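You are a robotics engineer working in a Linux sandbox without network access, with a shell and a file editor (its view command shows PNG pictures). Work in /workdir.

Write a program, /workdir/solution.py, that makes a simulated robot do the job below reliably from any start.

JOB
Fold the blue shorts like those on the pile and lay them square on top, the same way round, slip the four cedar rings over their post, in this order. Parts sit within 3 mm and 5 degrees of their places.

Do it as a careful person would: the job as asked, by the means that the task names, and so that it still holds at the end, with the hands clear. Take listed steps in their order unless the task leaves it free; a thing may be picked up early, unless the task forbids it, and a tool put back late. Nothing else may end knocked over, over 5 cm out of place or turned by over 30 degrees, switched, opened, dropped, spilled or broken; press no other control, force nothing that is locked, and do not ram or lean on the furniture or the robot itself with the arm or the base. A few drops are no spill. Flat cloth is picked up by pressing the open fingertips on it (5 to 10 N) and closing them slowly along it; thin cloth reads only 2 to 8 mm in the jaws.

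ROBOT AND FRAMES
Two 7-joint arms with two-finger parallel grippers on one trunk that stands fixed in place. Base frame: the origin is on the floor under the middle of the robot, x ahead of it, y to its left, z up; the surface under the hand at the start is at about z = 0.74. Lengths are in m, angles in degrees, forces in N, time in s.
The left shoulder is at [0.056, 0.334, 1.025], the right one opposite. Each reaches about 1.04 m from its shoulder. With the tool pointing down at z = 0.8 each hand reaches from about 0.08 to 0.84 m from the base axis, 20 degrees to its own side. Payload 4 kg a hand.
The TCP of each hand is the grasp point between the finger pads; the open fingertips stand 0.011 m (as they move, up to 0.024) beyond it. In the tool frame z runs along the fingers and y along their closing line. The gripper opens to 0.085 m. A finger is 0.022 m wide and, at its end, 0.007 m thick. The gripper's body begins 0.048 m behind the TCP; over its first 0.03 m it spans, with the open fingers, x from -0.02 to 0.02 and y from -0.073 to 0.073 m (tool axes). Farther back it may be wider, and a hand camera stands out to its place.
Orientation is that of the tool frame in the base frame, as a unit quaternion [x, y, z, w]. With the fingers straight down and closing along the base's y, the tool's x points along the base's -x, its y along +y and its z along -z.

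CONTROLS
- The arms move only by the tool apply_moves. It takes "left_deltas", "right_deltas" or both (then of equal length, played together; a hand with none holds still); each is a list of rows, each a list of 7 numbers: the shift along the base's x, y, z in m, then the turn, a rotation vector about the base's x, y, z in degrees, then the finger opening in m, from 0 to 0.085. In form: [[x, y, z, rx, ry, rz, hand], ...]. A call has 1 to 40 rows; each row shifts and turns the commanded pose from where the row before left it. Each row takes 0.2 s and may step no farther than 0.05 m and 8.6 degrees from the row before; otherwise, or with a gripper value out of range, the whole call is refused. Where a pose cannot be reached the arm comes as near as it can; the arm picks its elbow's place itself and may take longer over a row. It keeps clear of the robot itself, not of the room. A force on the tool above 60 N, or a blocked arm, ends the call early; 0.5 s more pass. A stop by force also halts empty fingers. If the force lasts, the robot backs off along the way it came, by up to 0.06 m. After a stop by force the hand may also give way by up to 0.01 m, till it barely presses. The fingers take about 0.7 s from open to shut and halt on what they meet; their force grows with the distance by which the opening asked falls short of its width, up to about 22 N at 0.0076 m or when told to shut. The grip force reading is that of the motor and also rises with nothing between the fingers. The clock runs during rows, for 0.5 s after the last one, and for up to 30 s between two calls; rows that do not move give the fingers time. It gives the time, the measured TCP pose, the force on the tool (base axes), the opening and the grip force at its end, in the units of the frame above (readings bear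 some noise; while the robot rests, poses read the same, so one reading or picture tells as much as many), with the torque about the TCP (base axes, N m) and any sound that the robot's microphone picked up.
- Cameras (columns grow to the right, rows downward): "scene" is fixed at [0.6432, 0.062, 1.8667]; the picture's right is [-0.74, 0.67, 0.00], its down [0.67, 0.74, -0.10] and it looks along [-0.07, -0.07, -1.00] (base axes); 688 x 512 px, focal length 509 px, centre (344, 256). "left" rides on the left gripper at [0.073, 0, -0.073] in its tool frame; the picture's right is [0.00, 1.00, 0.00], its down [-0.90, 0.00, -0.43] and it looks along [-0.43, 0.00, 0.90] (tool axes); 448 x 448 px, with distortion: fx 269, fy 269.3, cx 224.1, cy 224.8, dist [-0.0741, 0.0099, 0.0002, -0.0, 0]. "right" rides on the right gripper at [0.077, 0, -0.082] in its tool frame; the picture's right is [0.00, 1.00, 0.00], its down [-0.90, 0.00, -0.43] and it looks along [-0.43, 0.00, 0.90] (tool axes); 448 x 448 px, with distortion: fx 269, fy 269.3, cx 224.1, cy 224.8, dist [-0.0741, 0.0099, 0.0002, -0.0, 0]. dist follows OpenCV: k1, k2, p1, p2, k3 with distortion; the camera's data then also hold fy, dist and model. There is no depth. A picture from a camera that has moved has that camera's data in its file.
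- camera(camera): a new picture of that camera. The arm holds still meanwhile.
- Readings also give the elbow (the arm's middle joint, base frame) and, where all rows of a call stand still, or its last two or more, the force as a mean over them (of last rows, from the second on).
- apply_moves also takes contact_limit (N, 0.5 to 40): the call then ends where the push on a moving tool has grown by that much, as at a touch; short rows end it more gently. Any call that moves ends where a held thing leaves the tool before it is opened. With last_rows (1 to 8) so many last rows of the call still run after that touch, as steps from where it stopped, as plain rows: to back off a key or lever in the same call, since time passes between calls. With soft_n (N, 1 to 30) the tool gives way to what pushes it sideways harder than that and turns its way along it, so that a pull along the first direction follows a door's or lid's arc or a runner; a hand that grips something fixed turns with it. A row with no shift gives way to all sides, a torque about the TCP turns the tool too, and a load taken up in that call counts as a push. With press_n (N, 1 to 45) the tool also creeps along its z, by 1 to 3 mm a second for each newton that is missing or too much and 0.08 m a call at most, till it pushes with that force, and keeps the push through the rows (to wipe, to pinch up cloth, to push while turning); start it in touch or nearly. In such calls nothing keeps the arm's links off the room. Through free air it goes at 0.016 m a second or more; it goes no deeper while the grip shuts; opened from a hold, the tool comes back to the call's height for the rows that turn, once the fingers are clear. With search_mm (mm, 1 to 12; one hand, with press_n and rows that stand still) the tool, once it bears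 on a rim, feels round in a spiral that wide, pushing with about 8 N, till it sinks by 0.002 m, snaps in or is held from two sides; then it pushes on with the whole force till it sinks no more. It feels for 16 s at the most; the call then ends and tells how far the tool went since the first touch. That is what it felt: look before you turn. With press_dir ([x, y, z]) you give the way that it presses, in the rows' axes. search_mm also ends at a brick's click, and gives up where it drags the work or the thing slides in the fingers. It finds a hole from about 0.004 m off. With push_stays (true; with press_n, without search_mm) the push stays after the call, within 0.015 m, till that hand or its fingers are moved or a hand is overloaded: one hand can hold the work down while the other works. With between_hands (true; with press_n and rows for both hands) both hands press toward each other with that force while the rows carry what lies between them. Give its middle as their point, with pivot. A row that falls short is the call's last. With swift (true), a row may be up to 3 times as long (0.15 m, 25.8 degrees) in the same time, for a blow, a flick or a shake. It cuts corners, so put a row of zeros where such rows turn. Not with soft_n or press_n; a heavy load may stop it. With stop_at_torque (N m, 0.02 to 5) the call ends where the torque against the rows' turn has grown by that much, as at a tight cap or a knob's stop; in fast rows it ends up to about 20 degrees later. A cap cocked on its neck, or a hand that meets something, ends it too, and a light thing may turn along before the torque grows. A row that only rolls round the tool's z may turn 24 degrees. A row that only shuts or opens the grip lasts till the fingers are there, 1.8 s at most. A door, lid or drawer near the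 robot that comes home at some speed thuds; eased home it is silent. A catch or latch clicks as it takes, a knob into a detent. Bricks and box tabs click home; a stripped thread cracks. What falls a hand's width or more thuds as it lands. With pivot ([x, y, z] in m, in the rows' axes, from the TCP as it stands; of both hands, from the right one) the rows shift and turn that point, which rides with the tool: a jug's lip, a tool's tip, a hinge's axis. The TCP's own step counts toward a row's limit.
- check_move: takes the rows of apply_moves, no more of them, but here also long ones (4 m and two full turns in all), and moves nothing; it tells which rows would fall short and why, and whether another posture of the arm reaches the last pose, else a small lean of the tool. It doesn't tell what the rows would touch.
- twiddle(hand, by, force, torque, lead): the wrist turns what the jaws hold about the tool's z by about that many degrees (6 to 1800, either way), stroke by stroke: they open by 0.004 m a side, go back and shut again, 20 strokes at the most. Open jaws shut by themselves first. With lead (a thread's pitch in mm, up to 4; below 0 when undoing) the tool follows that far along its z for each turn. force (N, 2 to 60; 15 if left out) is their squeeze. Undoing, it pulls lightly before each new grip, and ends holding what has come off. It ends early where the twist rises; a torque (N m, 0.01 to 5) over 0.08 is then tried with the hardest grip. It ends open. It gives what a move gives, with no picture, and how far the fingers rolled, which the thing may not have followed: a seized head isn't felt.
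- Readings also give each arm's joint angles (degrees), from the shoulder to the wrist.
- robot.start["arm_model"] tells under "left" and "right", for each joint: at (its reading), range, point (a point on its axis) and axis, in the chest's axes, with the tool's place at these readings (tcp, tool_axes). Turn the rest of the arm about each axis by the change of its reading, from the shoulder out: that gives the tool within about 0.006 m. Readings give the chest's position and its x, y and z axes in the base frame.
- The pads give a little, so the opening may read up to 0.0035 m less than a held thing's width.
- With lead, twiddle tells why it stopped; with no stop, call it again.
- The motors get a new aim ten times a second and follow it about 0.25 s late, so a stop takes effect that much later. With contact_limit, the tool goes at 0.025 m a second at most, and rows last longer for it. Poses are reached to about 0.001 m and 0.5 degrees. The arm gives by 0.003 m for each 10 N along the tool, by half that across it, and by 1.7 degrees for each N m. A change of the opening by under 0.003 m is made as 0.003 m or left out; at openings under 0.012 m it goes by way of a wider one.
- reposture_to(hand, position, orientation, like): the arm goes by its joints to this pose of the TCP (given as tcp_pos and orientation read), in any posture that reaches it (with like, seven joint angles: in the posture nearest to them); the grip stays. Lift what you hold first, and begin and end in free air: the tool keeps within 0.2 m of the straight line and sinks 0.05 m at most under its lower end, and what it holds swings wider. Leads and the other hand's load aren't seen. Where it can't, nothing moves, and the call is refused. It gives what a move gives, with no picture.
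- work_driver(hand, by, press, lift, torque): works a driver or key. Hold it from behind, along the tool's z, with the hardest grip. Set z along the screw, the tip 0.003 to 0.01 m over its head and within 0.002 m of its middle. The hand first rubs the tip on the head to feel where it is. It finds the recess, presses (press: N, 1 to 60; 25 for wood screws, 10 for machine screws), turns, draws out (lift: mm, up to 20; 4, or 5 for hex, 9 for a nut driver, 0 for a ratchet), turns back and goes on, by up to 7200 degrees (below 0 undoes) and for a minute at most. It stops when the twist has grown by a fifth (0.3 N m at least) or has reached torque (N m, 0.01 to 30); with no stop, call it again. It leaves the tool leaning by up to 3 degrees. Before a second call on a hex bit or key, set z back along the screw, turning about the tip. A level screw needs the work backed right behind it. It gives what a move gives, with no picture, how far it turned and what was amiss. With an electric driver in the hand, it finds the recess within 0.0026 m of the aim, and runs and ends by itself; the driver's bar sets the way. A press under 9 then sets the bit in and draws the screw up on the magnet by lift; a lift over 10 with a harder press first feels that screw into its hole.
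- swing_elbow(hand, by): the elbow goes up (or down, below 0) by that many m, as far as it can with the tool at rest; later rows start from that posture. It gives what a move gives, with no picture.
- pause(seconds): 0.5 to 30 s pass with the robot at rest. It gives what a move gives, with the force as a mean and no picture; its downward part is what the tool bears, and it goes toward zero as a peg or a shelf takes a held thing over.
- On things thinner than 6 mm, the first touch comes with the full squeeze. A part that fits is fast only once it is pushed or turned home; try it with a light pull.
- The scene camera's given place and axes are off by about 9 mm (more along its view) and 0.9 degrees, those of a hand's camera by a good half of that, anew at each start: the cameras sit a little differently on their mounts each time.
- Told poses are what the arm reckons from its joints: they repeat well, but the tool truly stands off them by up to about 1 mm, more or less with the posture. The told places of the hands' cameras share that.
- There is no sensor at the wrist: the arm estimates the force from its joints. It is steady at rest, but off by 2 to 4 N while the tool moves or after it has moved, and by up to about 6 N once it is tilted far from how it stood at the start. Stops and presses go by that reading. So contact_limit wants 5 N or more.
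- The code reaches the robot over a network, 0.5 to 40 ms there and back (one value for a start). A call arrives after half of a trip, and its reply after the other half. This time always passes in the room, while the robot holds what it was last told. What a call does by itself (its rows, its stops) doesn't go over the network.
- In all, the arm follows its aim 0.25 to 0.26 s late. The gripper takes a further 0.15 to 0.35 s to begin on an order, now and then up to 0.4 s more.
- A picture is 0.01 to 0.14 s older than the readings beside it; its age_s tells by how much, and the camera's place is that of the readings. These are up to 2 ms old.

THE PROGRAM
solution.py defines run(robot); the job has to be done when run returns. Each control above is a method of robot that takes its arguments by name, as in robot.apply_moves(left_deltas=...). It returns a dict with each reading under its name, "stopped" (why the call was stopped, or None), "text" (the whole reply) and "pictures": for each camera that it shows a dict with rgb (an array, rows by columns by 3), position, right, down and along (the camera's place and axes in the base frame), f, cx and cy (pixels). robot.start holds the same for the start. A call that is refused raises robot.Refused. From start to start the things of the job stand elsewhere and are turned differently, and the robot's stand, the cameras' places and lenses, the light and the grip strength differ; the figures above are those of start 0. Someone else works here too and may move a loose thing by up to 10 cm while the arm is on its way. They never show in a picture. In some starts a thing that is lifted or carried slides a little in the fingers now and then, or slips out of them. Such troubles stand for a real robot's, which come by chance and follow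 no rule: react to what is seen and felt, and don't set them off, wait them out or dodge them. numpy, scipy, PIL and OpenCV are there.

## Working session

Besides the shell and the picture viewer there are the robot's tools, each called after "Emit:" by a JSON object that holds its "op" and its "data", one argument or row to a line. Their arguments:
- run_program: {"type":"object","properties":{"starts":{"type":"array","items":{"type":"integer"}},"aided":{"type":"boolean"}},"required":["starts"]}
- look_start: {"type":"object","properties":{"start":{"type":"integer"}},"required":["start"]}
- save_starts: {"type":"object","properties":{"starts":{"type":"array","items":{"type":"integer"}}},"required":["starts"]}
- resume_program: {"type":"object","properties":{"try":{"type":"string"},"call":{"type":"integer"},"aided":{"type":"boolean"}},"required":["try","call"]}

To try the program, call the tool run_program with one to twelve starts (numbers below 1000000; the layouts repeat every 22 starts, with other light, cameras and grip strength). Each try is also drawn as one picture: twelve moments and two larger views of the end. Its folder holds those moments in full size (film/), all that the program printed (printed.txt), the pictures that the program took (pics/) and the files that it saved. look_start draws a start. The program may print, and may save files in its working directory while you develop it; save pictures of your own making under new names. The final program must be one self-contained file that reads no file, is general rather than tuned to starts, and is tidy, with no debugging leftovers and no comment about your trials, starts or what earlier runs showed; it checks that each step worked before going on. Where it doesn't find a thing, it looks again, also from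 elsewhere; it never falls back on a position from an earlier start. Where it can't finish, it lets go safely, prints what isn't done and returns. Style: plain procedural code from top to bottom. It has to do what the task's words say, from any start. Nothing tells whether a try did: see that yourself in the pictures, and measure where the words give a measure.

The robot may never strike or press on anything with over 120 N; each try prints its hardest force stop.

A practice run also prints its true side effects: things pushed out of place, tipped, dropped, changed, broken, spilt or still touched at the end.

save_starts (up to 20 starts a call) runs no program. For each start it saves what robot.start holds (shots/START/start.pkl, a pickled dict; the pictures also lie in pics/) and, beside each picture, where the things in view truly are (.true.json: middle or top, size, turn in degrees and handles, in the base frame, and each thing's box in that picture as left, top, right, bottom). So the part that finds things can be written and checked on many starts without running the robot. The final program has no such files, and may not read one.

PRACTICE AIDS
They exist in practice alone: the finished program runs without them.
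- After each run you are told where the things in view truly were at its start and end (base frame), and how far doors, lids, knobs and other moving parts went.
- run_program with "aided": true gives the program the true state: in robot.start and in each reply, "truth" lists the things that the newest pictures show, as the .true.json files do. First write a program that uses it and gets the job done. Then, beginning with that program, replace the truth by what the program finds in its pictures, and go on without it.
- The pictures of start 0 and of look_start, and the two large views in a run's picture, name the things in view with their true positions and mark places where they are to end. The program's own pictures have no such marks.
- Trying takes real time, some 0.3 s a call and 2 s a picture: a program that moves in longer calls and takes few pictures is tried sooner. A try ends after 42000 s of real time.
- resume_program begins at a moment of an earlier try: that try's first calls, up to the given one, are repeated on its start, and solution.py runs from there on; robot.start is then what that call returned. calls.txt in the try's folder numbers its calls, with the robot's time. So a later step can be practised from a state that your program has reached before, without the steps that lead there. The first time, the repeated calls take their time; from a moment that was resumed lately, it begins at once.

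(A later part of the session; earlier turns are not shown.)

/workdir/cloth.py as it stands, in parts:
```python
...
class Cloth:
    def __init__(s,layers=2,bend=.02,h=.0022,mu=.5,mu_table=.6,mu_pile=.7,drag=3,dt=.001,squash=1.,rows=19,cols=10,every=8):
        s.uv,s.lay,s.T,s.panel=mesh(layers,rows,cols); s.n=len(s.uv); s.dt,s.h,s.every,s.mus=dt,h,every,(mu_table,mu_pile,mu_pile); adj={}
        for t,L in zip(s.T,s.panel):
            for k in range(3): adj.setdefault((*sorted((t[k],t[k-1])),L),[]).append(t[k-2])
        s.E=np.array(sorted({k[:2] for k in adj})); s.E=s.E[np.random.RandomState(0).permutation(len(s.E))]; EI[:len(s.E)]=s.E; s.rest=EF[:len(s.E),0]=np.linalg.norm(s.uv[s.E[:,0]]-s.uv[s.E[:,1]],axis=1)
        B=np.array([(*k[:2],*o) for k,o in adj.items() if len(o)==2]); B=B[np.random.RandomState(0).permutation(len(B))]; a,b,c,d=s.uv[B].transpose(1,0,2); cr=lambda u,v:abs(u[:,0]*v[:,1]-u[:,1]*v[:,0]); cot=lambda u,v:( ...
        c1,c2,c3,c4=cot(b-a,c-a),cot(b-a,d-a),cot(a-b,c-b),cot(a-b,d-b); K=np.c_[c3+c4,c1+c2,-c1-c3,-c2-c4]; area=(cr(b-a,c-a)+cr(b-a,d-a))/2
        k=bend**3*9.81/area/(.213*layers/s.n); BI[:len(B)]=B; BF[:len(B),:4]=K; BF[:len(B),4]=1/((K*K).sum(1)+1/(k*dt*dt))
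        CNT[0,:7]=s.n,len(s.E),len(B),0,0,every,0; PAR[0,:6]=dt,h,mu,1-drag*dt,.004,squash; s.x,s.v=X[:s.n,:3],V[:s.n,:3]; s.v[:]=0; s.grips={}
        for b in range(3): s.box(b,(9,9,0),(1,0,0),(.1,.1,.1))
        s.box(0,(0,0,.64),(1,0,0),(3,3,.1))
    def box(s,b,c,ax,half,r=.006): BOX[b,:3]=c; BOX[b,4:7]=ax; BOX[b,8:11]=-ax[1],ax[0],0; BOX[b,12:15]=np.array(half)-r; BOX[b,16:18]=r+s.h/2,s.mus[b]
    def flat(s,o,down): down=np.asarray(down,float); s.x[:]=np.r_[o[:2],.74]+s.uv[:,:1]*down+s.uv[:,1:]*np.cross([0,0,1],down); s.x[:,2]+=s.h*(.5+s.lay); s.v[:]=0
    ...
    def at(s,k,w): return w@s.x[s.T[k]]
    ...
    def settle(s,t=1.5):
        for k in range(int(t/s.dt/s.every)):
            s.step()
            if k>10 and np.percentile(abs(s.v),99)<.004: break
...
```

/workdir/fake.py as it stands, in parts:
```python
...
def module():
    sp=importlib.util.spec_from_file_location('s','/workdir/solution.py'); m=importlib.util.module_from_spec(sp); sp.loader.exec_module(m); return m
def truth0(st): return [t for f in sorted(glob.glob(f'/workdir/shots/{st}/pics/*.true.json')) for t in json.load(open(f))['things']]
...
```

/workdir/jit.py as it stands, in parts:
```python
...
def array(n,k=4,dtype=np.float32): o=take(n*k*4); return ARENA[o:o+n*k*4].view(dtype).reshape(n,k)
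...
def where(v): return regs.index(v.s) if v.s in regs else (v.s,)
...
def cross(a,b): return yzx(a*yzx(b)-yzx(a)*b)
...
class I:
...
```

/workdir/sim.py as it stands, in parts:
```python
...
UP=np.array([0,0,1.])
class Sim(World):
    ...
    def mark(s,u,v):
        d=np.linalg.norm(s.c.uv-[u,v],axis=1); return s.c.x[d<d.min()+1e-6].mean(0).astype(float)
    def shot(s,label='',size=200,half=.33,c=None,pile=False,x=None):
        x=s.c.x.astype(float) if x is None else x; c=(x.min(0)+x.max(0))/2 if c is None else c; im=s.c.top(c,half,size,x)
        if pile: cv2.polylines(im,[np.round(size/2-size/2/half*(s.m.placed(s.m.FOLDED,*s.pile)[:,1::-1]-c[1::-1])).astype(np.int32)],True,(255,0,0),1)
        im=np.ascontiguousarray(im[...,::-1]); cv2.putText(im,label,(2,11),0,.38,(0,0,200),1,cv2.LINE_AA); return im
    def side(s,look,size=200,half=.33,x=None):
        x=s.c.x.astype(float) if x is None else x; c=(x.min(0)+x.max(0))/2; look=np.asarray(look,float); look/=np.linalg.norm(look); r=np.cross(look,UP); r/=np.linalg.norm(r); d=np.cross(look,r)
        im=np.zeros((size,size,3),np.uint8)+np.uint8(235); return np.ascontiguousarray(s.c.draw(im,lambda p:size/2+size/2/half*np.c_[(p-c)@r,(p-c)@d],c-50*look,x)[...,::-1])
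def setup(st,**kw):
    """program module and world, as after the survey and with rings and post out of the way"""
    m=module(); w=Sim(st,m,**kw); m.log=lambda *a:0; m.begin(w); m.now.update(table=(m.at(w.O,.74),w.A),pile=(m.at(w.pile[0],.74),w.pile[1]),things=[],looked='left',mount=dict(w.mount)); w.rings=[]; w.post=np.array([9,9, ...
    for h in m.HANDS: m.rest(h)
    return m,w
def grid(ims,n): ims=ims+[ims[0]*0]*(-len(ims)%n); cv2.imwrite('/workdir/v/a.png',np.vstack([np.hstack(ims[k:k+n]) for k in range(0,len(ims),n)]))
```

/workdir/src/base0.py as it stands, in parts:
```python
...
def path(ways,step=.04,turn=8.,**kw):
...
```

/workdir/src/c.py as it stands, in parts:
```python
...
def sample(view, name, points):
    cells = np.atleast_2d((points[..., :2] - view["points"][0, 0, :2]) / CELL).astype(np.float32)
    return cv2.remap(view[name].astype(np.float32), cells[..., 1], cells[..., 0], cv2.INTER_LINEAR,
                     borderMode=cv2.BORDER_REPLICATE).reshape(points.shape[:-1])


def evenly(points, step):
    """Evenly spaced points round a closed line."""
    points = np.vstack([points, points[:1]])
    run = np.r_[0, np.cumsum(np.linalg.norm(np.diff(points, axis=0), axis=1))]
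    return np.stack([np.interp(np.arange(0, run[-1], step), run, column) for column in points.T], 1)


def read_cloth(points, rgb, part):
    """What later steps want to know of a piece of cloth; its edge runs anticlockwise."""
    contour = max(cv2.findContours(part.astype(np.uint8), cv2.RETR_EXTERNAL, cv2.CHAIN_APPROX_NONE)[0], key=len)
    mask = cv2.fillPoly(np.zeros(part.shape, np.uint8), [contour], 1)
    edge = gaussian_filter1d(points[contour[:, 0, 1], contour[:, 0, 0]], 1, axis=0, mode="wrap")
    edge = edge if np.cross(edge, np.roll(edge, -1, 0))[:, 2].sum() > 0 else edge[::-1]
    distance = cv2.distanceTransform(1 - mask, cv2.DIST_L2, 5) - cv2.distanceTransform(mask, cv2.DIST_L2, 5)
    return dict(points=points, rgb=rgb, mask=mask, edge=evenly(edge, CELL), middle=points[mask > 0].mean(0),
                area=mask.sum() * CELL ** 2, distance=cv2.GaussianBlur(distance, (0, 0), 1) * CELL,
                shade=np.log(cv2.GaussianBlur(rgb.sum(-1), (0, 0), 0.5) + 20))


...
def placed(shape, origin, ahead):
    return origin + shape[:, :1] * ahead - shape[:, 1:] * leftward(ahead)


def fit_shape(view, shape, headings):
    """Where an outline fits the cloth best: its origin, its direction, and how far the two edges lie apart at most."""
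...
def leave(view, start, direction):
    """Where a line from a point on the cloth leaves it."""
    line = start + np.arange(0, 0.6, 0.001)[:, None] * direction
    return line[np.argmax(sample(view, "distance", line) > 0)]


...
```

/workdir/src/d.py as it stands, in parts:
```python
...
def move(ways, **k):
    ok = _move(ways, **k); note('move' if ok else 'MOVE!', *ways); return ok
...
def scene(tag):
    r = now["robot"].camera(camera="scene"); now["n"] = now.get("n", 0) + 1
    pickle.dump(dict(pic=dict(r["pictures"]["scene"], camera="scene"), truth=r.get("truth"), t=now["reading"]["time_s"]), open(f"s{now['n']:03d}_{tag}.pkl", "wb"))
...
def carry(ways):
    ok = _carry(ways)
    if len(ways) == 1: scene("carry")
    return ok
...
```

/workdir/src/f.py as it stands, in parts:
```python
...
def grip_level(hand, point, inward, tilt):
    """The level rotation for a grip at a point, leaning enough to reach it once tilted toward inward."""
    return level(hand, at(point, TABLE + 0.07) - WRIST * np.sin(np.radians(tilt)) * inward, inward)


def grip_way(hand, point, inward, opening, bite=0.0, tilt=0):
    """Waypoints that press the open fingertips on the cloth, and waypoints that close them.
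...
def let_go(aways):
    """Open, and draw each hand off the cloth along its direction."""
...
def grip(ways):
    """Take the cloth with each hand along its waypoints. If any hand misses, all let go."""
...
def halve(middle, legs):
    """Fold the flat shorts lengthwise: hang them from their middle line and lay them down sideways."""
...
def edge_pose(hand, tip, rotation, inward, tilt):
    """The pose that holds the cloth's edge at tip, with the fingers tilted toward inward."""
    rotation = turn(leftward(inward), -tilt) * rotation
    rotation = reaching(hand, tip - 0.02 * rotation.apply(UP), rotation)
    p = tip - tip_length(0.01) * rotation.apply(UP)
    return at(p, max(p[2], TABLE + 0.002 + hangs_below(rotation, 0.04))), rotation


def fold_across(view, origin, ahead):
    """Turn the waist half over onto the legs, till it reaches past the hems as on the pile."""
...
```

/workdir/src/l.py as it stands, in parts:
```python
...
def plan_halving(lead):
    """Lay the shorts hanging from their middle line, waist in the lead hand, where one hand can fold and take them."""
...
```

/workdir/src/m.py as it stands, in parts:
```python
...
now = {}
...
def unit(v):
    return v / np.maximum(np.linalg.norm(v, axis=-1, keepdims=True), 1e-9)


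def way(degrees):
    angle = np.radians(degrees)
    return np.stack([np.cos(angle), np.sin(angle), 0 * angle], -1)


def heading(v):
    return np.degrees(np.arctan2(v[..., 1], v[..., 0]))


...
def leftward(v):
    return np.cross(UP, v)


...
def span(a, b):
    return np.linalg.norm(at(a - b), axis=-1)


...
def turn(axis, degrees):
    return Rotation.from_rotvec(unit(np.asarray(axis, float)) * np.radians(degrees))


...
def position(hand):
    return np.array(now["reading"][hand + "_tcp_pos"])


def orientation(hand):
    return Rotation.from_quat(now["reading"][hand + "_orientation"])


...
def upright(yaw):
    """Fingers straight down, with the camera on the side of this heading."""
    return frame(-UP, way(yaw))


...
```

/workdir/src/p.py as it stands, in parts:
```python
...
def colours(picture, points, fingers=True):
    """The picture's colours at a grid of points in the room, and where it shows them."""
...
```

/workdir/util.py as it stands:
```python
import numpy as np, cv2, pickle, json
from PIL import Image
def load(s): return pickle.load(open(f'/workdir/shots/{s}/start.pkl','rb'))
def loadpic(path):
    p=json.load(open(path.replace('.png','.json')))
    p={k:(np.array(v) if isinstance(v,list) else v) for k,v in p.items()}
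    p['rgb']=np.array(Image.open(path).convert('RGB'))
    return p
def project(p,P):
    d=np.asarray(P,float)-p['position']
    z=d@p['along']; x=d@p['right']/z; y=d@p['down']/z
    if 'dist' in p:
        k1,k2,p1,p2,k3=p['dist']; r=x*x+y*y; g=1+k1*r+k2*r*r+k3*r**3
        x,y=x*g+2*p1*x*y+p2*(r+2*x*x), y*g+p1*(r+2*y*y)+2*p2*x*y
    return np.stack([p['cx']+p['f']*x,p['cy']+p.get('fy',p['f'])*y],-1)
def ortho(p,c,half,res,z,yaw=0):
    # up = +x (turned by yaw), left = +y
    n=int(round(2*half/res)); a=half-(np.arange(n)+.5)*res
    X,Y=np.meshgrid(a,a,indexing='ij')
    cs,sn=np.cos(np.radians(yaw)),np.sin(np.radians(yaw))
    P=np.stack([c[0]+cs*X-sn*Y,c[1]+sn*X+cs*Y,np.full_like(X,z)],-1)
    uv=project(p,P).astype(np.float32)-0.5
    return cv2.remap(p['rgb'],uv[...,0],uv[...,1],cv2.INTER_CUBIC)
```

```bash
cd /workdir && awk '/^VIEW 5 /,/^VIEW 8 /' runs/018_start20/log.txt | cut -c1-330; grep -h "MOVE!" runs/018_*/log.txt | sed 's/.*\[.\(stopped\|'"'"'\)/\1/' | sed 's/[0-9.]\+/#/g' | cut -c1-260 | sort | uniq -c | sort -rn | head -14
```

```text
VIEW 5 pic 26 0.116 {'own_corners': [[0.558, -0.249, 0.742], [0.763, -0.556, 0.741], [0.797, -0.428, 0.741], [0.873, -0.203, 0.756]], 'neck': [0.881, -0.385, 0.742], 'top_z': 0.792, 'lies_open': 0.47}
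< find_waist [[0.878, -0.381, 0.745], [-0.992, -0.126, -0.0], [0.184, 0.1]]
< find_legs None
> spread real=1556
< plan_spreading [0.297, [0.857, -0.198, 0.74], [0.5, 0.866, 0.0]]
< plan_spreading [0.7, [0.404, -0.453, 0.74], [-1.0, 0.0, 0.0]]
   move t=227.8 real=1650 l:[0.846, -0.214, 0.765] lean55 F[0.3, -1.8, 5.3] g0.0404 r:[0.865, -0.442, 0.769] lean20 F[-2.6, 1.1, 4.7] g0.0404 
   move t=235.0 real=1966 l:[0.843, -0.218, 0.766] lean54 F[-0.1, -5.1, 6.1] g0.0072 r:[0.865, -0.44, 0.77] lean20 F[-1.3, 2.4, 6.1] g0.008 
< grip True
> lay real=1966 left [0.297, [0.857, -0.198, 0.74], [0.5, 0.866, 0.0]] 0.2 {'left': 0.44, 'right': 0.44}
   move t=242.5 real=2124 l:[0.772, -0.143, 0.774] lean26 F[-0.5, -1.4, 1.8] g0.0056 r:[0.942, -0.25, 0.777] lean34 F[-2.1, 0.3, -0.5] g0.0024 
   move t=245.3 real=2152 l:[0.747, -0.1, 0.897] lean25 F[0.8, 0.2, 1.2] g0.0853 r:[0.992, -0.249, 0.895] lean46 F[-0.7, 0.2, 0.1] g0.0853 
< lay None
VIEW 6 pic 28 0.163 {'own_corners': [[0.485, -0.465, 0.741], [0.794, -0.602, 0.742], [0.87, -0.28, 0.749], [0.772, -0.141, 0.747]], 'neck': [0.707, -0.233, 0.741], 'top_z': 0.782, 'lies_open': 0.66}
< find_waist [[0.92, -0.235, 0.745], [-0.572, -0.82, -0.0], [0.182, 0.06]]
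< find_legs None
> spread real=2177
< plan_spreading [0.266, [0.857, -0.198, 0.74], [0.5, 0.866, 0.0]]
< plan_spreading [0.669, [0.404, -0.453, 0.74], [-1.0, 0.0, 0.0]]
   move t=266.9 real=2208 l:[0.774, -0.156, 0.766] lean40 F[0.5, -1.3, 5.6] g0.04 r:[0.931, -0.276, 0.768] lean42 F[-2.3, 1.6, 4.1] g0.04 
   move t=270.2 real=2263 l:[0.773, -0.159, 0.767] lean40 F[3.3, -4.1, 4.7] g0.0044 r:[0.93, -0.277, 0.769] lean42 F[-3.0, 1.6, 7.3] g0.0072 
< grip True
> lay real=2263 left [0.266, [0.857, -0.198, 0.74], [0.5, 0.866, 0.0]] 0.2 {'left': 0.44, 'right': 0.44}
   move t=277.7 real=2412 l:[0.772, -0.146, 0.777] lean26 F[6.1, -3.1, -0.1] g0.004 r:[0.94, -0.245, 0.77] lean34 F[-6.7, 2.2, 0.2] g0.0036 
   move t=281.8 real=2487 l:[0.745, -0.103, 0.899] lean25 F[1.1, -0.4, 1.9] g0.0853 r:[0.992, -0.247, 0.903] lean45 F[-1.5, 0.7, -1.8] g0.0853 
< lay None
VIEW 7 pic 30 0.164 {'own_corners': [[0.486, -0.465, 0.752], [0.79, -0.637, 0.743], [0.861, -0.256, 0.746], [0.779, -0.125, 0.753]], 'neck': [0.69, -0.22, 0.741], 'top_z': 0.782, 'lies_open': 0.66}
< find_waist [[0.947, -0.214, 0.745], [-0.52, -0.854, -0.0], [0.184, 0.07]]
< find_legs None
> spread real=2515
< plan_spreading [0.262, [0.857, -0.198, 0.74], [0.5, 0.866, 0.0]]
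< plan_spreading [0.665, [0.404, -0.453, 0.74], [-1.0, 0.0, 0.0]]
   move t=304.1 real=2551 l:[0.802, -0.144, 0.766] lean42 F[0.2, -1.6, 4.3] g0.0404 r:[0.963, -0.251, 0.767] lean46 F[-1.1, 0.4, 3.3] g0.04 
   move t=311.6 real=2717 l:[0.801, -0.144, 0.767] lean42 F[1.7, -2.8, 4.7] g0.0052 r:[0.961, -0.249, 0.767] lean46 F[-3.8, 3.1, 5.6] g0.0032 
< grip True
> lay real=2717 left [0.262, [0.857, -0.198, 0.74], [0.5, 0.866, 0.0]] 0.2 {'left': 0.44, 'right': 0.44}
   MOVE! t=313.6 real=2776 l:[0.79, -0.158, 0.983] lean39 F[0.0, -0.7, 0.8] g0.0 r:[0.952, -0.266, 0.98] lean41 F[-1.6, 1.5, -1.9] g0.0032 ['stopped in row 6 (left hand): the held thing left the tool; the commanded pose is now the measured one']
   move t=320.7 real=2964 l:[0.77, -0.149, 0.776] lean26 F[-0.1, 0.1, 1.2] g0.0 r:[0.944, -0.248, 0.777] lean34 F[-2.0, 1.3, -1.1] g0.0032 
   move t=323.2 real=3000 l:[0.746, -0.105, 0.9] lean26 F[1.1, -1.1, 0.3] g0.0853 r:[0.994, -0.247, 0.897] lean46 F[0.2, 1.6, -1.0] g0.0853 
< lay None
VIEW 8 pic 31 0.099 {'own_corners': [[0.651, -0.439, 0.745], [0.773, -0.705, 0.746], [0.907, -0.351, 0.744], [0.917, -0.446, 0.741]], 'neck': [0.891, -0.524, 0.752], 'top_z': 0.797, 'lies_open': 0.4}
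     13 stopped in row # (left hand): the force on the tool changed by as much as was asked; the commanded pose now lies on the row's line, as far along as the tool got"]
     11 stopped in row # (right hand): the force on the tool changed by as much as was asked; the commanded pose now lies on the row's line, as far along as the tool got"]
      4 stopped in row # (right hand): the held thing left the tool; the commanded pose is now the measured one']
      3 stopped in row # (left hand): the held thing left the tool; the commanded pose is now the measured one']
      3    MOVE! t=# real=# r:[#, #, #] lean# F[-#, -#, -#] g# ['right hand out of reach, approached as far as the arm can: row # (row #: the arm would meet the other arm; short by # m and # degrees)']
      3    MOVE! t=# real=# r:[#, #, #] lean# F[-#, #, -#] g# ['right hand out of reach, approached as far as the arm can: row # (row #: the arm would meet the other arm; short by # m and # degrees)']
      3    MOVE! t=# real=# l:[#, -#, #] lean# F[-#, #, #] g# ['left hand out of reach, approached as far as the arm can: row # (row #: the arm would meet the other arm; short by # m and # degrees)']
      2    MOVE! t=# real=# l:[#, #, #] lean# F[-#, #, #] g# r:[#, #, #] lean# F[-#, -#, -#] g# ['right hand out of reach, approached as far as the arm can: row # (row #: the arm would meet the other arm; short by # m and # degrees)']
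      1    MOVE! t=# real=# r:[#, -#, #] lean# F[-#, -#, #] g# ['right hand out of reach, approached as far as the arm can: row # (row #: the arm would meet the other arm; short by # m and # degrees)']
      1    MOVE! t=# real=# r:[#, -#, #] lean# F[-#, #, #] g# ['right hand out of reach, approached as far as the arm can: row # (row #: joint # at its end (# is at the shoulder); short by # m and # degrees)']
      1    MOVE! t=# real=# r:[#, -#, #] lean# F[#, -#, -#] g# l:[#, -#, #] lean# F[-#, #, -#] g# ['left hand out of reach, approached as far as the arm can: row # (row #: the arm would meet the other arm; short by # m and # degrees)', 'right hand out of reach, approa
      1    MOVE! t=# real=# r:[#, -#, #] lean# F[#, -#, -#] g# l:[#, -#, #] lean# F[#, -#, -#] g# ['left hand out of reach, approached as far as the arm can: row # (row #: the arm would meet the other arm; short by # m and # degrees)', 'right hand out of reach, approa
      1    MOVE! t=# real=# r:[#, -#, #] lean# F[#, -#, -#] g# ['right hand out of reach, approached as far as the arm can: row # (row #: the arm would meet the other arm; short by # m and # degrees)']
      1    MOVE! t=# real=# r:[#, -#, #] lean# F[#, #, -#] g# ['right hand out of reach, approached as far as the arm can: row # (row #: joint # at its end (# is at the shoulder); short by # m and # degrees)']
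```

```bash
cd /workdir && grep -B3 -h "left the\|leaves the\|has left\|slipped" runs/018_*/log.txt | grep -v "^--\|plan_" | cut -c1-300 | head -48
```

```text
   move t=142.8 real=369 l:[0.565, 0.268, 0.784] lean0 F[1.2, -1.9, 1.2] g0.0652 
   move t=144.3 real=372 l:[0.566, 0.267, 0.764] lean0 F[0.8, -0.4, 1.2] g0.0652 
   move t=145.6 real=378 l:[0.566, 0.267, 0.764] lean0 F[0.8, -0.4, 1.2] g0.0416 
   MOVE! t=149.4 real=391 l:[0.471, 0.814, 0.874] lean0 F[0.3, -0.9, 1.8] g0.03 ['heard: thud', 'stopped in row 17 (left hand): the held thing left the tool; the commanded pose is now the measured one']
   move t=373.5 real=3162 l:[0.753, 0.352, 0.767] lean0 F[-1.4, -1.1, 7.3] g0.0061 r:[0.526, 0.327, 0.768] lean18 F[1.5, 0.8, 5.2] g0.008 
< grip True
> lay real=3162 left [0.457, [0.727, 0.304, 0.74], [0.5, -0.866, 0.0]] 0.295 {'left': 0.44, 'right': 0.44}
   MOVE! t=376.6 real=3269 l:[0.748, 0.414, 1.132] lean35 F[0.7, -1.4, -1.7] g0.0032 r:[0.49, 0.369, 1.134] lean40 F[-1.8, 0.4, 0.9] g0.0 ['stopped in row 11 (right hand): the held thing left the tool; the commanded pose is now the measured one']
   move t=342.3 real=2630 r:[0.688, -0.176, 0.768] lean1 F[-2.5, -0.5, 9.7] g0.008 l:[0.604, 0.002, 0.768] lean0 F[1.5, 2.4, 8.4] g0.0041 
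< grip True
> lay real=2630 right [0.711, [0.742, -0.241, 0.74], [-0.0, -1.0, 0.0]] 0.295 {'left': 0.44, 'right': 0.44}
   MOVE! t=346.0 real=2724 l:[0.569, 0.137, 1.219] lean35 F[0.9, 0.5, -0.6] g0.0032 r:[0.803, -0.039, 1.22] lean44 F[-1.3, 1.4, 0.2] g0.0 ['stopped in row 14 (right hand): the held thing left the tool; the commanded pose is now the measured one']
   move t=314.1 real=1854 l:[0.662, 0.111, 0.767] lean0 F[2.5, 0.1, 7.8] g0.0046 r:[0.805, -0.038, 0.77] lean18 F[1.5, 1.8, 6.4] g0.0018 
< grip True
> lay real=1854 left [0.235, [0.794, -0.102, 0.74], [0.383, -0.924, 0.0]] 0.2 {'left': 0.44, 'right': 0.44}
   MOVE! t=319.1 real=1992 l:[0.689, 0.393, 1.225] lean22 F[4.8, -1.1, 0.1] g0.0046 r:[0.535, 0.27, 1.223] lean41 F[1.9, 0.5, 1.6] g0.0 ['stopped in row 21 (right hand): the held thing left the tool; the commanded pose is now the measured one']
   move t=573.1 real=5149 l:[0.614, 0.18, 0.77] lean4 F[4.2, -0.8, 9.1] g0.0032 r:[0.761, -0.209, 0.768] lean0 F[3.2, 2.7, 5.4] g0.0063 
< grip True
> lay real=5149 left [0.094, [0.714, -0.002, 0.74], [0.991, 0.131, 0.0]] 0.411 {'left': 0.19, 'right': 0.25}
   MOVE! t=574.6 real=5175 l:[0.601, 0.18, 0.861] lean1 F[3.8, -2.3, 1.3] g0.0028 r:[0.746, -0.211, 0.894] lean1 F[1.4, 1.1, 0.6] g0.0 ['stopped in row 4 (right hand): the held thing left the tool; the commanded pose is now the measured one']
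   move t=311.6 real=2717 l:[0.801, -0.144, 0.767] lean42 F[1.7, -2.8, 4.7] g0.0052 r:[0.961, -0.249, 0.767] lean46 F[-3.8, 3.1, 5.6] g0.0032 
< grip True
> lay real=2717 left [0.262, [0.857, -0.198, 0.74], [0.5, 0.866, 0.0]] 0.2 {'left': 0.44, 'right': 0.44}
   MOVE! t=313.6 real=2776 l:[0.79, -0.158, 0.983] lean39 F[0.0, -0.7, 0.8] g0.0 r:[0.952, -0.266, 0.98] lean41 F[-1.6, 1.5, -1.9] g0.0032 ['stopped in row 6 (left hand): the held thing left the tool; the commanded pose is now the measured one']
   move t=367.3 real=3769 l:[0.798, -0.187, 0.769] lean38 F[-0.3, -3.2, 6.4] g0.0076 r:[0.635, -0.549, 0.769] lean0 F[0.9, 3.2, 10.7] g0.0096 
< grip True
> lay real=3769 right [0.307, [0.532, -0.552, 0.74], [-0.793, -0.609, 0.0]] 0.402 {'left': 0.44, 'right': 0.44}
   MOVE! t=371.5 real=3982 l:[0.805, -0.084, 1.223] lean54 F[0.7, -2.6, 2.7] g0.0 r:[0.963, -0.455, 1.222] lean65 F[-1.1, 0.9, -3.1] g0.0056 ['stopped in row 17 (left hand): the held thing left the tool; the commanded pose is now the measured one']
   move t=416.9 real=3761 l:[0.551, 0.758, 0.784] lean0 F[-1.4, -1.2, 0.2] g0.0653 
   move t=418.2 real=3765 l:[0.552, 0.758, 0.764] lean0 F[-0.9, -1.0, -0.2] g0.0653 
   move t=419.5 real=3770 l:[0.552, 0.758, 0.764] lean0 F[-0.7, -0.9, -0.1] g0.0415 
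   MOVE! t=423.2 real=3787 l:[0.702, 0.356, 0.901] lean1 F[-0.9, -0.3, -1.4] g0.0303 ['heard: thud', 'stopped in row 14 (left hand): the held thing left the tool; the commanded pose is now the measured one']
   move t=251.4 real=1872 r:[0.794, -0.016, 0.768] lean36 F[-8.7, 2.1, 8.4] g0.0076 l:[0.616, 0.022, 0.77] lean1 F[5.3, -2.6, 6.8] g0.0083 
< grip True
> lay real=1872 right [0.23, [0.594, -0.194, 0.74], [-0.383, -0.924, 0.0]] 0.2 {'left': 0.44, 'right': 0.44}
   MOVE! t=253.7 real=1942 l:[0.61, 0.024, 0.919] lean58 F[-0.5, -0.8, -0.3] g0.0 r:[0.797, -0.02, 0.922] lean20 F[-0.7, -0.4, -1.4] g0.0043 ['stopped in row 7 (left hand): the held thing left the tool; the commanded pose is now the measured one']
```

```bash
cd /workdir && export OMP_NUM_THREADS=1; python - <<'E'
s=open('cloth.py').read()
s=s.replace("rows=19,cols=10,every=8):\n        s.uv","rows=19,cols=10,every=8,band=2):\n        s.uv")
s=s.replace("k=bend**3*9.81/area/(.213*layers/s.n);","k=bend**3*9.81/area/(.213*layers/s.n)*np.where(a[:,0]+b[:,0]<.07,band,1);")
open('cloth.py','w').write(s)
E
cat > lab.py <<'E'
from sim import *
from multiprocessing import Pool
KINDS=[dict(bend=.02,mu=.5,squash=1),dict(bend=.022,mu=.3,squash=.3),dict(bend=.026,mu=.6,squash=.5),dict(bend=.03,mu=.35,squash=1)]
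_M={}
def lab(kind,st=6):
    m,w=setup(st,**KINDS[kind]); w.quiet=True; w.c.box(0,(0,0,.64),(1,0,0),(3,3,.1)); return m,w
def put(w,x,o,a):
    """place a stored state (canonical frame: x ahead) """
    l=np.cross(UP,a); w.c.x[:]=o*[1,1,0]+x[:,:1]*a+x[:,1:2]*l+x[:,2:]*UP; w.c.v[:]=0
def get(w,o,a):
    x=w.c.x.astype(float)-o*[1,1,0]; return np.c_[x@a,x@np.cross(UP,a),x[:,2]]
def cached(name,f):
    p=f'/workdir/cache/{name}.pkl'; os.makedirs('/workdir/cache',exist_ok=True)
    if not os.path.exists(p): pickle.dump(f(),open(p,'wb'))
    return pickle.load(open(p,'rb'))
def view(m,w,half=.45):
    c=w.c.x.mean(0).astype(float); P=m.grid(m.at(c,.745),half,m.CELL); mask=np.zeros(P.shape[:2],np.uint8); q=np.round((w.c.x[:,:2]-P[0,0,:2])/m.CELL*8).astype(np.int32)[:,::-1]
    for t in w.c.T: cv2.fillConvexPoly(mask,q[t],1,8,3)
    return m.read_cloth(P,np.zeros(P.shape,np.float32),mask)
def strip(kind):
    def f():
        m,w=lab(kind); D=m.unit(np.array([.392,.92,0])); N=np.array([.56,-.126,.745]); w.c.flat(N,D); w.c.settle(); m.now['halving']={h:m.plan_halving(h) for h in m.HANDS}
        m.halve(N,[w.mark(.46,.03),w.mark(.46,-.03)]); o,a,_=m.fit_shape(view(m,w),m.HALVED,[m.heading(w.mark(.28,0)-w.mark(0,0))]); return get(w,o,a)
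    return cached(f'strip{kind}',f)
def judge(m,w,o=None,a=None):
    v=view(m,w,.35)
    if o is None: o,a,_=m.fit_shape(v,m.FOLDED,[m.heading(w.mark(0,0)-w.mark(.24,0))])
    T=m.placed(m.evenly(m.FOLDED,.004),o,a); short=m.sample(v,'distance',T).max(); x=get(w,o,a); poly=np.float32(m.FOLDED*[1e3,-1e3])
    out=max(-cv2.pointPolygonTest(poly,(float(p[0]),float(p[1])),True) for p in x[:,:2]*1e3)/1e3
    e=np.array([-x[:,0].min(),x[:,0].max()-.26,x[:,1].max(),-x[:,1].min()-.294]); return dict(short=short,out=out,edges=e,top=x[:,2].max(),rough=np.percentile(x[:,2],90))
def txt(j): return f"s{j['short']*100:.1f} o{j['out']*100:.1f} z{j['top']*100-74:.1f} "+','.join(f'{e*100:.0f}' for e in j['edges'])
def pmap(f,jobs):
    with Pool(2) as p: return p.map(f,jobs,1)
E
cat > x3.py <<'E'
from lab import *
def X2(m,w,v,o,a):
    l=m.leftward(a); B=.035; W={'left':m.leave(v,o+.1*a-.025*l,-a),'right':m.leave(v,o+.1*a-.16*l,-a)}; hem=m.leave(v,o+.3*a-.14*l,a); run=(hem-W['left'])@a+.07-2*B
    m.grip({h:m.grip_way(h,W[h],a,B+.02,B,6) for h in W}); parts=np.array([.05,.2,.35,.5,.65,.8,.93,1]); H=.45*run*(1-abs(2*parts-1)**1.3)**(1/1.3)
    m.carry({h:[m.edge_pose(h,m.at(W[h]+B*a,.748)+p*run*a+z*UP,m.grip_level(h,W[h],a,6),a,6-46*p) for p,z in zip(parts,H)] for h in W}); m.let_go({h:a for h in W})
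def X3(m,w,v,o,a,along=False,u=.265):
    l=m.leftward(a); B=.03; E={'left':m.leave(v,o+u*a-.1*l,l),'right':m.leave(v,o+u*a-.1*l,-l)}; I={'left':-l,'right':l}
    m.grip({h:m.grip_way(h,E[h]+I[h]*.02,a,.03) if along else m.grip_way(h,E[h],I[h],B+.02,B,10) for h in E}); P={h:m.position(h) for h in E}
    m.carry({h:[(P[h]+s*a+z*UP,) for s,z in ((0,.1),(0,.29),(.16,.29),(.10,.22),(.02,.11),(-.08,.01))] for h in E}); m.let_go({h:m.unit(-I[h]-a*.5) for h in E})
def X3b(m,w,v,o,a):
    l=m.leftward(a); B=.03; u=.265; E={'left':m.leave(v,o+u*a-.1*l,l),'right':m.leave(v,o+u*a-.1*l,-l)}; I={'left':-l,'right':l}
    m.grip({h:m.grip_way(h,E[h],I[h],B+.02,B,10) for h in E}); P={h:m.position(h) for h in E}
    m.carry({h:[(P[h]-s*a+z*UP,) for s,z in ((0,.1),(0,.29),(.08,.22),(.16,.11),(.26,.01))] for h in E}); m.let_go({h:m.unit(-I[h]-a*.5) for h in E})
def job(A):
    kind,X=A; x=strip(kind); m,w=lab(kind); o,a=np.array([.35,.22,.74]),np.array([1.,0,0]); put(w,x,o,a); v=view(m,w)
    if X==0: m.fold_across(v,o,a)
    elif X==1: X2(m,w,v,o,a)
    elif X==2: X3(m,w,v,o,a)
    else: X3(m,w,v,o,a,True)
    j=judge(m,w); return w.shot(f'X{X} '+txt(j),half=.22)
pmap(strip,range(4)); grid(pmap(job,[(k,X) for X in range(4) for k in range(4)]),4)
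E
time python x3.py
```

```text
real	0m50.154s
user	1m33.037s
sys	0m0.708s
```

View /workdir/v/a.png

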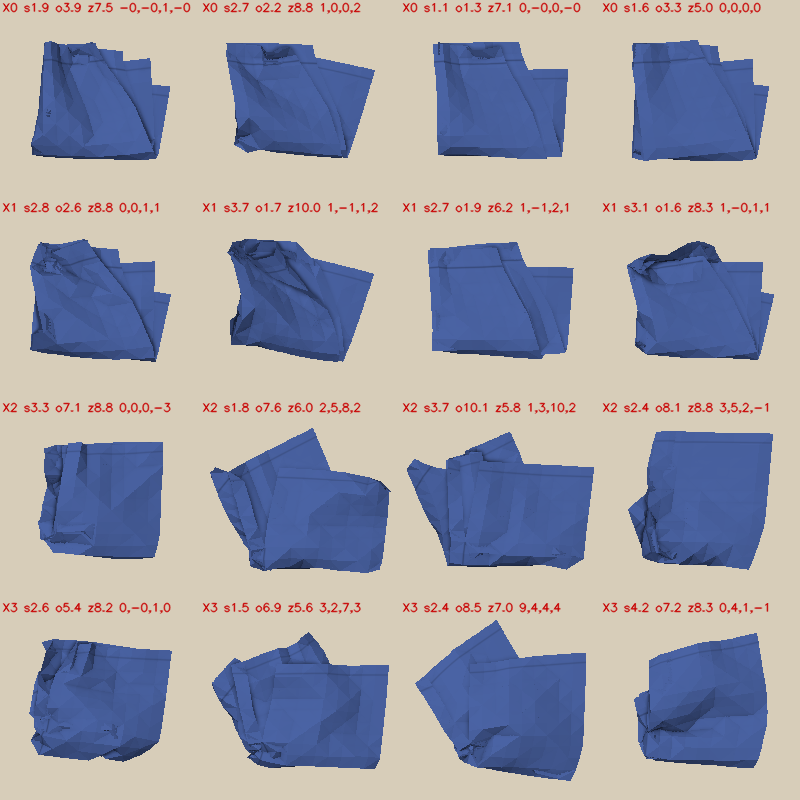

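```bash
cd /workdir && export OMP_NUM_THREADS=1; cat >> lab.py <<'E'
def packet(kind):
    def f():
        x=strip(kind); m,w=lab(kind); o,a=np.array([.35,.22,.74]),np.array([1.,0,0]); put(w,x,o,a); m.fold_across(view(m,w),o,a); o,a,_=m.fit_shape(view(m,w),m.FOLDED,[0]); return get(w,o,a)
    return cached(f'packet{kind}',f)
def setpile(w,o,a):
    l=np.cross(UP,a); w.pile=(o*[1,1,0],a); w.m.now['pile']=(o,a); w.c.box(1,w.pile[0]+a*.13-l*.093+.74*UP,a,(.13,.093,.031),.004); w.c.box(2,w.pile[0]+a*.095-l*.145+.74*UP,a,(.095,.145,.03),.004)
E
cat > x4.py <<'E'
from lab import *
def job(A):
    kind,V=A; x=packet(kind); m,w=lab(kind); PO,PA=np.array([.6,-.2,.74]),np.array([1.,0,0]); setpile(w,PO,PA); B=V.get('B',.04); mid=V.get('mid',.132); G=PO+B*PA-mid*m.leftward(PA)
    if V['t']=='hang': o,a=np.array([.6,.2,.74]),PA
    else: a=m.way(90); o=G+PA*.16+a*.25-mid*np.array([1,0,0])
    put(w,x,o,a); v=view(m,w); f=m.leave(v,o+.1*a-mid*m.leftward(a),-a); h='right'; R=m.upright(m.heading(a)-90); m.grip_level=lambda *k:R; m.reaching=lambda h,p,r:r
    m.grip({h:m.grip_way(h,f,a,B+.02,B,10)}); p0=m.position(h); tip=lambda p,z:m.at(p,z+.024); R0=m.orientation(h); ims=[]
    if V['t']=='hang':
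        L=.26-B+.015; z0=.772+.012
        m.move({h:[(tip(p0+.03*a,.84),),(tip(p0+.1*a,z0+L),),(tip(G+.12*PA,z0+L),),(tip(G+V['far']*PA,z0+L),)]}); ims.append(w.side(PA,half=.22,size=160))
        m.move({h:[(tip(G+V['far']*PA*s,z0+L*z),) for s,z in V['path']]},step=V.get('step',.048))
    else:
        z=.772+V['z']; P=G+PA*V['L']; m.move({h:[(tip(p0-.02*a,z),),(tip(P-a*V['L'],z),)]}); ims.append(w.shot('',half=.22,size=160,pile=True))
        m.move({h:[(tip(P-m.way(90-t)*V['L'],z if t<90 else .784),m.turn(UP,-t)*R0) for t in np.linspace(0,90,7)[1:]]})
    m.let_go({h:-PA}); j=judge(m,w,PO,PA); return np.hstack(ims+[w.shot(txt(j),half=.22,pile=True,size=160)])
P0=((.8,.8),(.55,.5),(.3,.24),(.12,.07),(0,0))
Vs=[dict(t='hang',far=.255,path=P0),dict(t='hang',far=.17,path=((.95,.8),(.7,.45),(.35,.15),(0,0))),dict(t='hang',far=.22,path=P0,B=.065),dict(t='hang',far=.32,path=((.8,.6),(.5,.25),(.25,.07),(0,0))),
    dict(t='drag',z=.025,L=.15),dict(t='drag',z=.07,L=.15)]
pmap(packet,range(4)); grid(pmap(job,[(k,V) for V in Vs for k in range(4)]),4)
E
time python x4.py
```

```text
real	1m30.078s
user	2m51.108s
sys	0m0.442s
```

View /workdir/v/a.png

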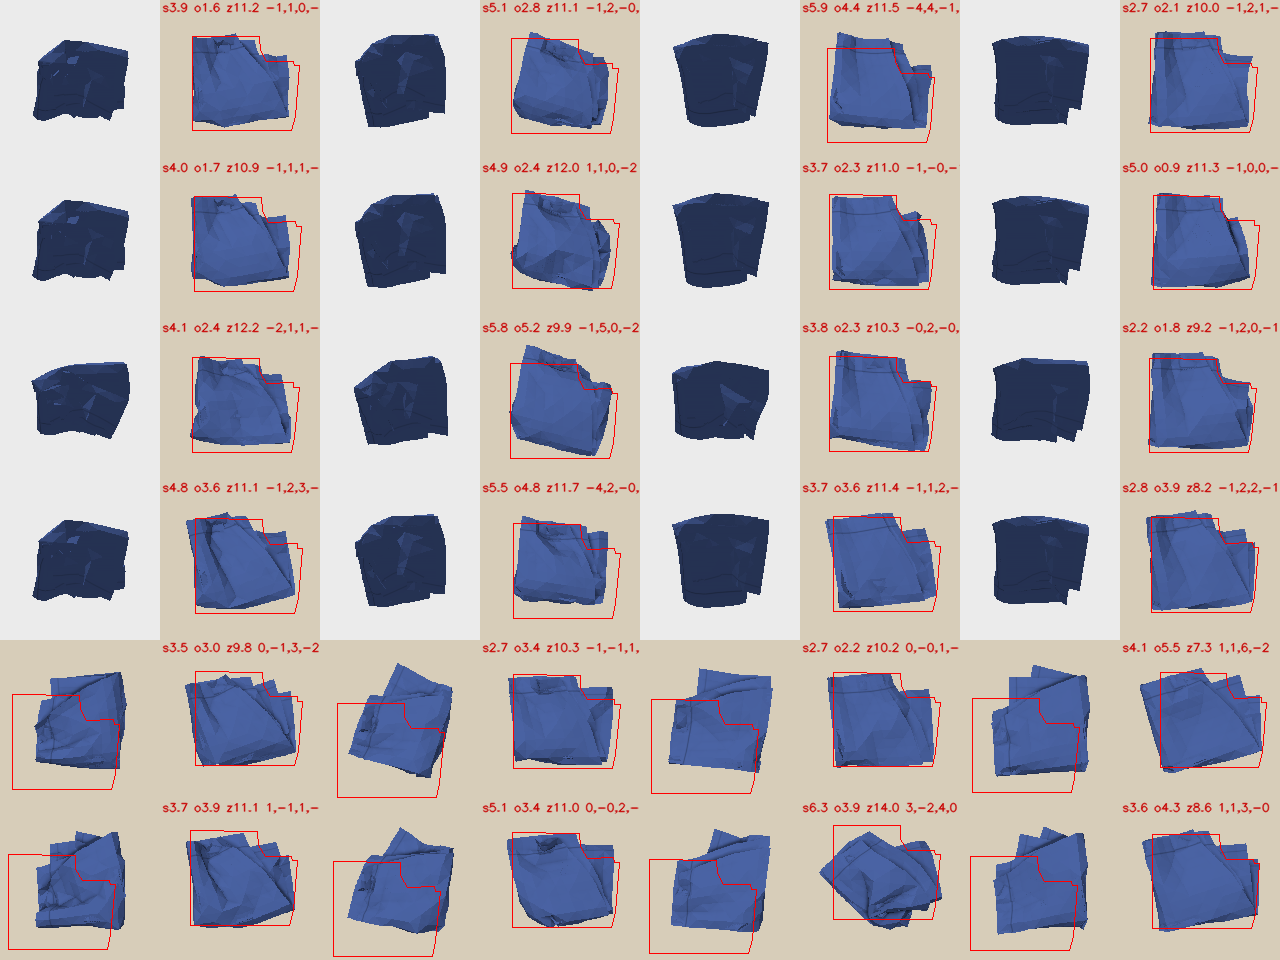

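```bash
cd /workdir && python - <<'E'
import glob,cv2,numpy as np,json
from util import *
def gridon(im,res):
    im=np.ascontiguousarray(im[...,::-1])
    for k in range(0,im.shape[0],int(round(.05/res))):
        for j in range(0,im.shape[1],int(round(.05/res))): cv2.circle(im,(j,k),1,(0,0,255),-1)
    return im
ims=[]
for st,k,c in ((11,5,(.765,.09)),(77,5,(.765,.09)),(11,7,(.6,.09))):
    f=sorted(glob.glob(f'runs/015_start{st}/pics/*scene.png')); ims.append(gridon(ortho(loadpic(f[k]),c,.35,.7/420,.745),.7/420))
z=np.load('runs/018_start17/v10.npz'); m=z['mask']; c=np.argwhere(m>0); c=(c.min(0)+c.max(0))/2
r=[gridon(cv2.resize(cv2.getRectSubPix(z['rgb'],(350,350),(c[1],c[0]))[::-1,::-1],(420,420),interpolation=cv2.INTER_CUBIC),.7/420)]
for st,k in ((15,6),(6,8)):
    z=np.load(f'runs/018_start{st}/v{k:02d}.npz'); m=z['mask']; c=np.argwhere(m>0); c=(c.min(0)+c.max(0))/2
    r.append(gridon(cv2.resize(cv2.getRectSubPix(z['rgb'],(350,350),(c[1],c[0]))[::-1,::-1],(420,420),interpolation=cv2.INTER_CUBIC),.7/420))
cv2.imwrite('v/a.png',np.vstack([np.hstack(ims),np.hstack(r)]))
from fake import truth0
for st in (0,3,6,11,15): print([(t['centre'],t['size'],t['yaw']) for t in truth0(st) if t['name']=='folded shorts'][:2])
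E
grep "VIEW 10\|VIEW 6" runs/018_start17/log.txt runs/018_start15/log.txt
```

```text
[]
[]
[([0.821, -0.346, 0.764], [0.317, 0.278, 0.016], -75.0), ([0.821, -0.346, 0.764], [0.317, 0.278, 0.016], -75.0)]
[]
[]
runs/018_start17/log.txt:VIEW 6 pic 45 0.145 {'own_corners': [[0.551, -0.236, 0.758], [0.843, 0.306, 0.742], [0.667, -0.06, 0.763], [0.984, -0.176, 0.767]], 'neck': [0.837, -0.131, 0.746], 'top_z': 0.813, 'lies_open': 0.59}
runs/018_start17/log.txt:VIEW 10 pic 54 0.217 {'own_corners': [[1.03, -0.09, 0.76], [0.546, -0.317, 0.745], [0.443, 0.138, 0.748], [0.741, 0.27, 0.754]], 'neck': [0.599, 0.207, 0.742], 'top_z': 0.773, 'lies_open': 0.88}
runs/018_start15/log.txt:VIEW 6 pic 44 0.113 {'own_corners': [[0.866, 0.232, 0.752], [0.842, 0.243, 0.744], [0.725, -0.188, 0.744], [0.752, -0.201, 0.77]], 'neck': [0.818, -0.126, 0.741], 'top_z': 0.788, 'lies_open': 0.47}
runs/018_start15/log.txt:VIEW 10 pic 53 0.085 {'own_corners': [[0.853, 0.097, 0.749], [0.708, -0.129, 0.742], [0.831, -0.22, 0.752], [0.866, -0.07, 0.753]], 'neck': [0.771, -0.181, 0.741], 'top_z': 0.795, 'lies_open': 0.35}
```

View /workdir/v/a.png

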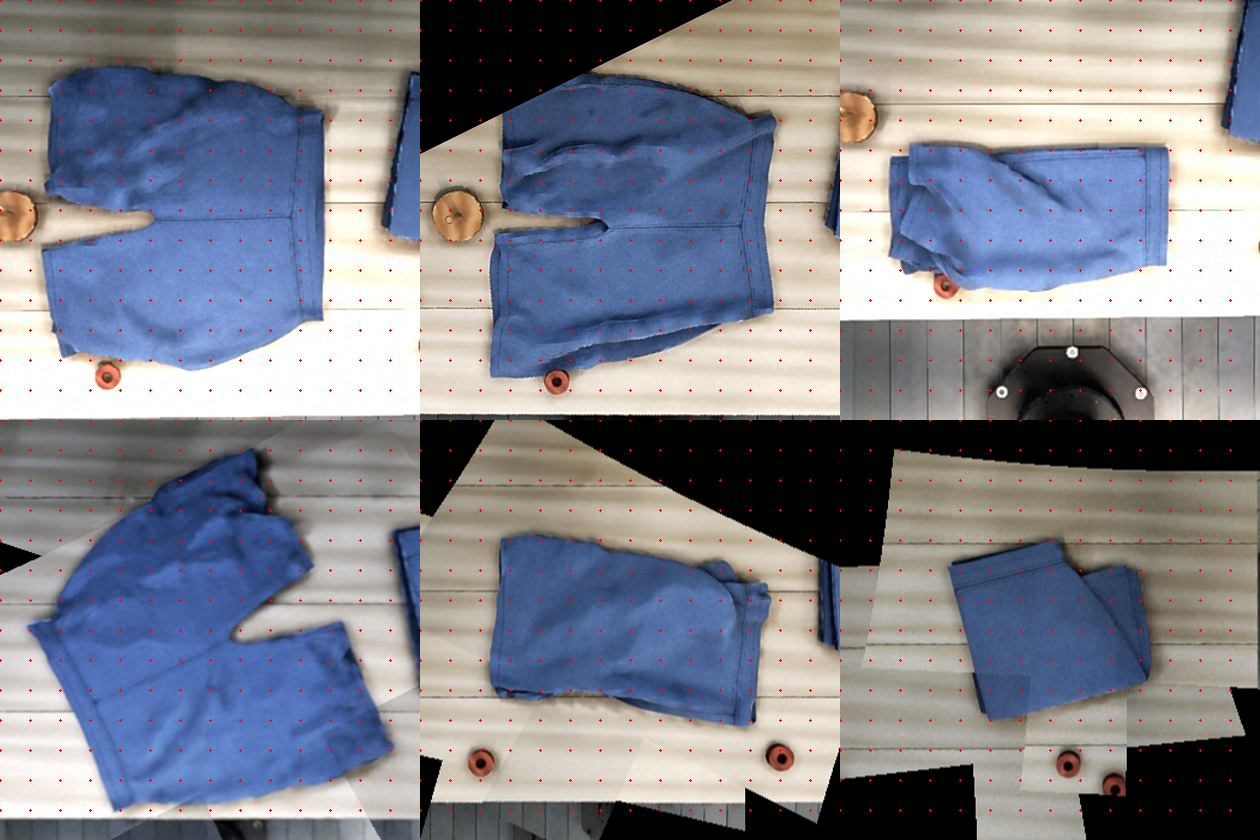

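```bash
cd /workdir && python - <<'E'
import glob,cv2,numpy as np,pickle
from fake import module
m=module(); ims=[]
for st in (6,15,9):
  best=None
  for f in sorted(glob.glob(f'runs/018_start{st}/s0[0-3]?.pkl')):
    d=pickle.load(open(f,'rb')); T=[t for t in d['truth'] or [] if t['name']=='folded shorts']
    if len(T)==2 and d['mount'].any():
        s=m.span(np.array(T[0]['centre']),d['pic']['position'])
        if best is None or s<best[0]: best=s,d,T,f
  if best is None: continue
  s,d,T,f=best; print(f,s,T,d['pic']['position']); m.now['mount']={d['pic']['camera']:d['mount']}; t=max(T,key=lambda t:t['centre'][2]); c=np.array(t['centre']); a=m.way(t['yaw']+90); l=m.leftward(a)
  g=np.arange(.2,-.2,-.001); P=m.at(c,.769)+g[:,None,None]*a+g[None,:,None]*l; rgb,_=m.colours(d['pic'],P); im=np.ascontiguousarray(np.clip(rgb*1.2,0,255).astype(np.uint8)[...,::-1])
  w,h=t['size'][:2]; cv2.rectangle(im,(int(200-w*500),int(200-h*500)),(int(200+w*500),int(200+h*500)),(0,0,255),1); ims.append(im)
cv2.imwrite('v/a.png',np.hstack(ims))
E
```

```text
runs/018_start6/s034.pkl 0.038581083447720835 [{'name': 'folded shorts', 'centre': [0.821, -0.346, 0.764], 'size': [0.317, 0.278, 0.016], 'yaw': -75.0, 'tilt': 0, 'foot_top_z': [0.756, 0.772]}, {'name': 'folded shorts', 'centre': [0.813, -0.339, 0.748], 'size': [0.317, 0.278, 0.016], 'yaw': -78.0, 'tilt': 0, 'foot_top_z': [0.737, 0.758]}] [ 0.8091 -0.3827  1.159 ]
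runs/018_start15/s033.pkl 0.03802486028902667 [{'name': 'folded shorts', 'centre': [0.813, -0.46, 0.764], 'size': [0.317, 0.278, 0.016], 'yaw': -89.0, 'tilt': 0, 'foot_top_z': [0.756, 0.772]}, {'name': 'folded shorts', 'centre': [0.806, -0.462, 0.748], 'size': [0.317, 0.278, 0.016], 'yaw': -91.0, 'tilt': 0, 'foot_top_z': [0.737, 0.758]}] [ 0.7813 -0.439   1.1934]
runs/018_start9/s017.pkl 0.0496814854850375 [{'name': 'folded shorts', 'centre': [0.816, -0.504, 0.764], 'size': [0.317, 0.278, 0.016], 'yaw': -106.0, 'tilt': 0, 'foot_top_z': [0.756, 0.772]}, {'name': 'folded shorts', 'centre': [0.818, -0.492, 0.748], 'size': [0.317, 0.278, 0.016], 'yaw': -109.0, 'tilt': 0, 'foot_top_z': [0.737, 0.758]}] [ 0.7707 -0.4836  1.1936]
```

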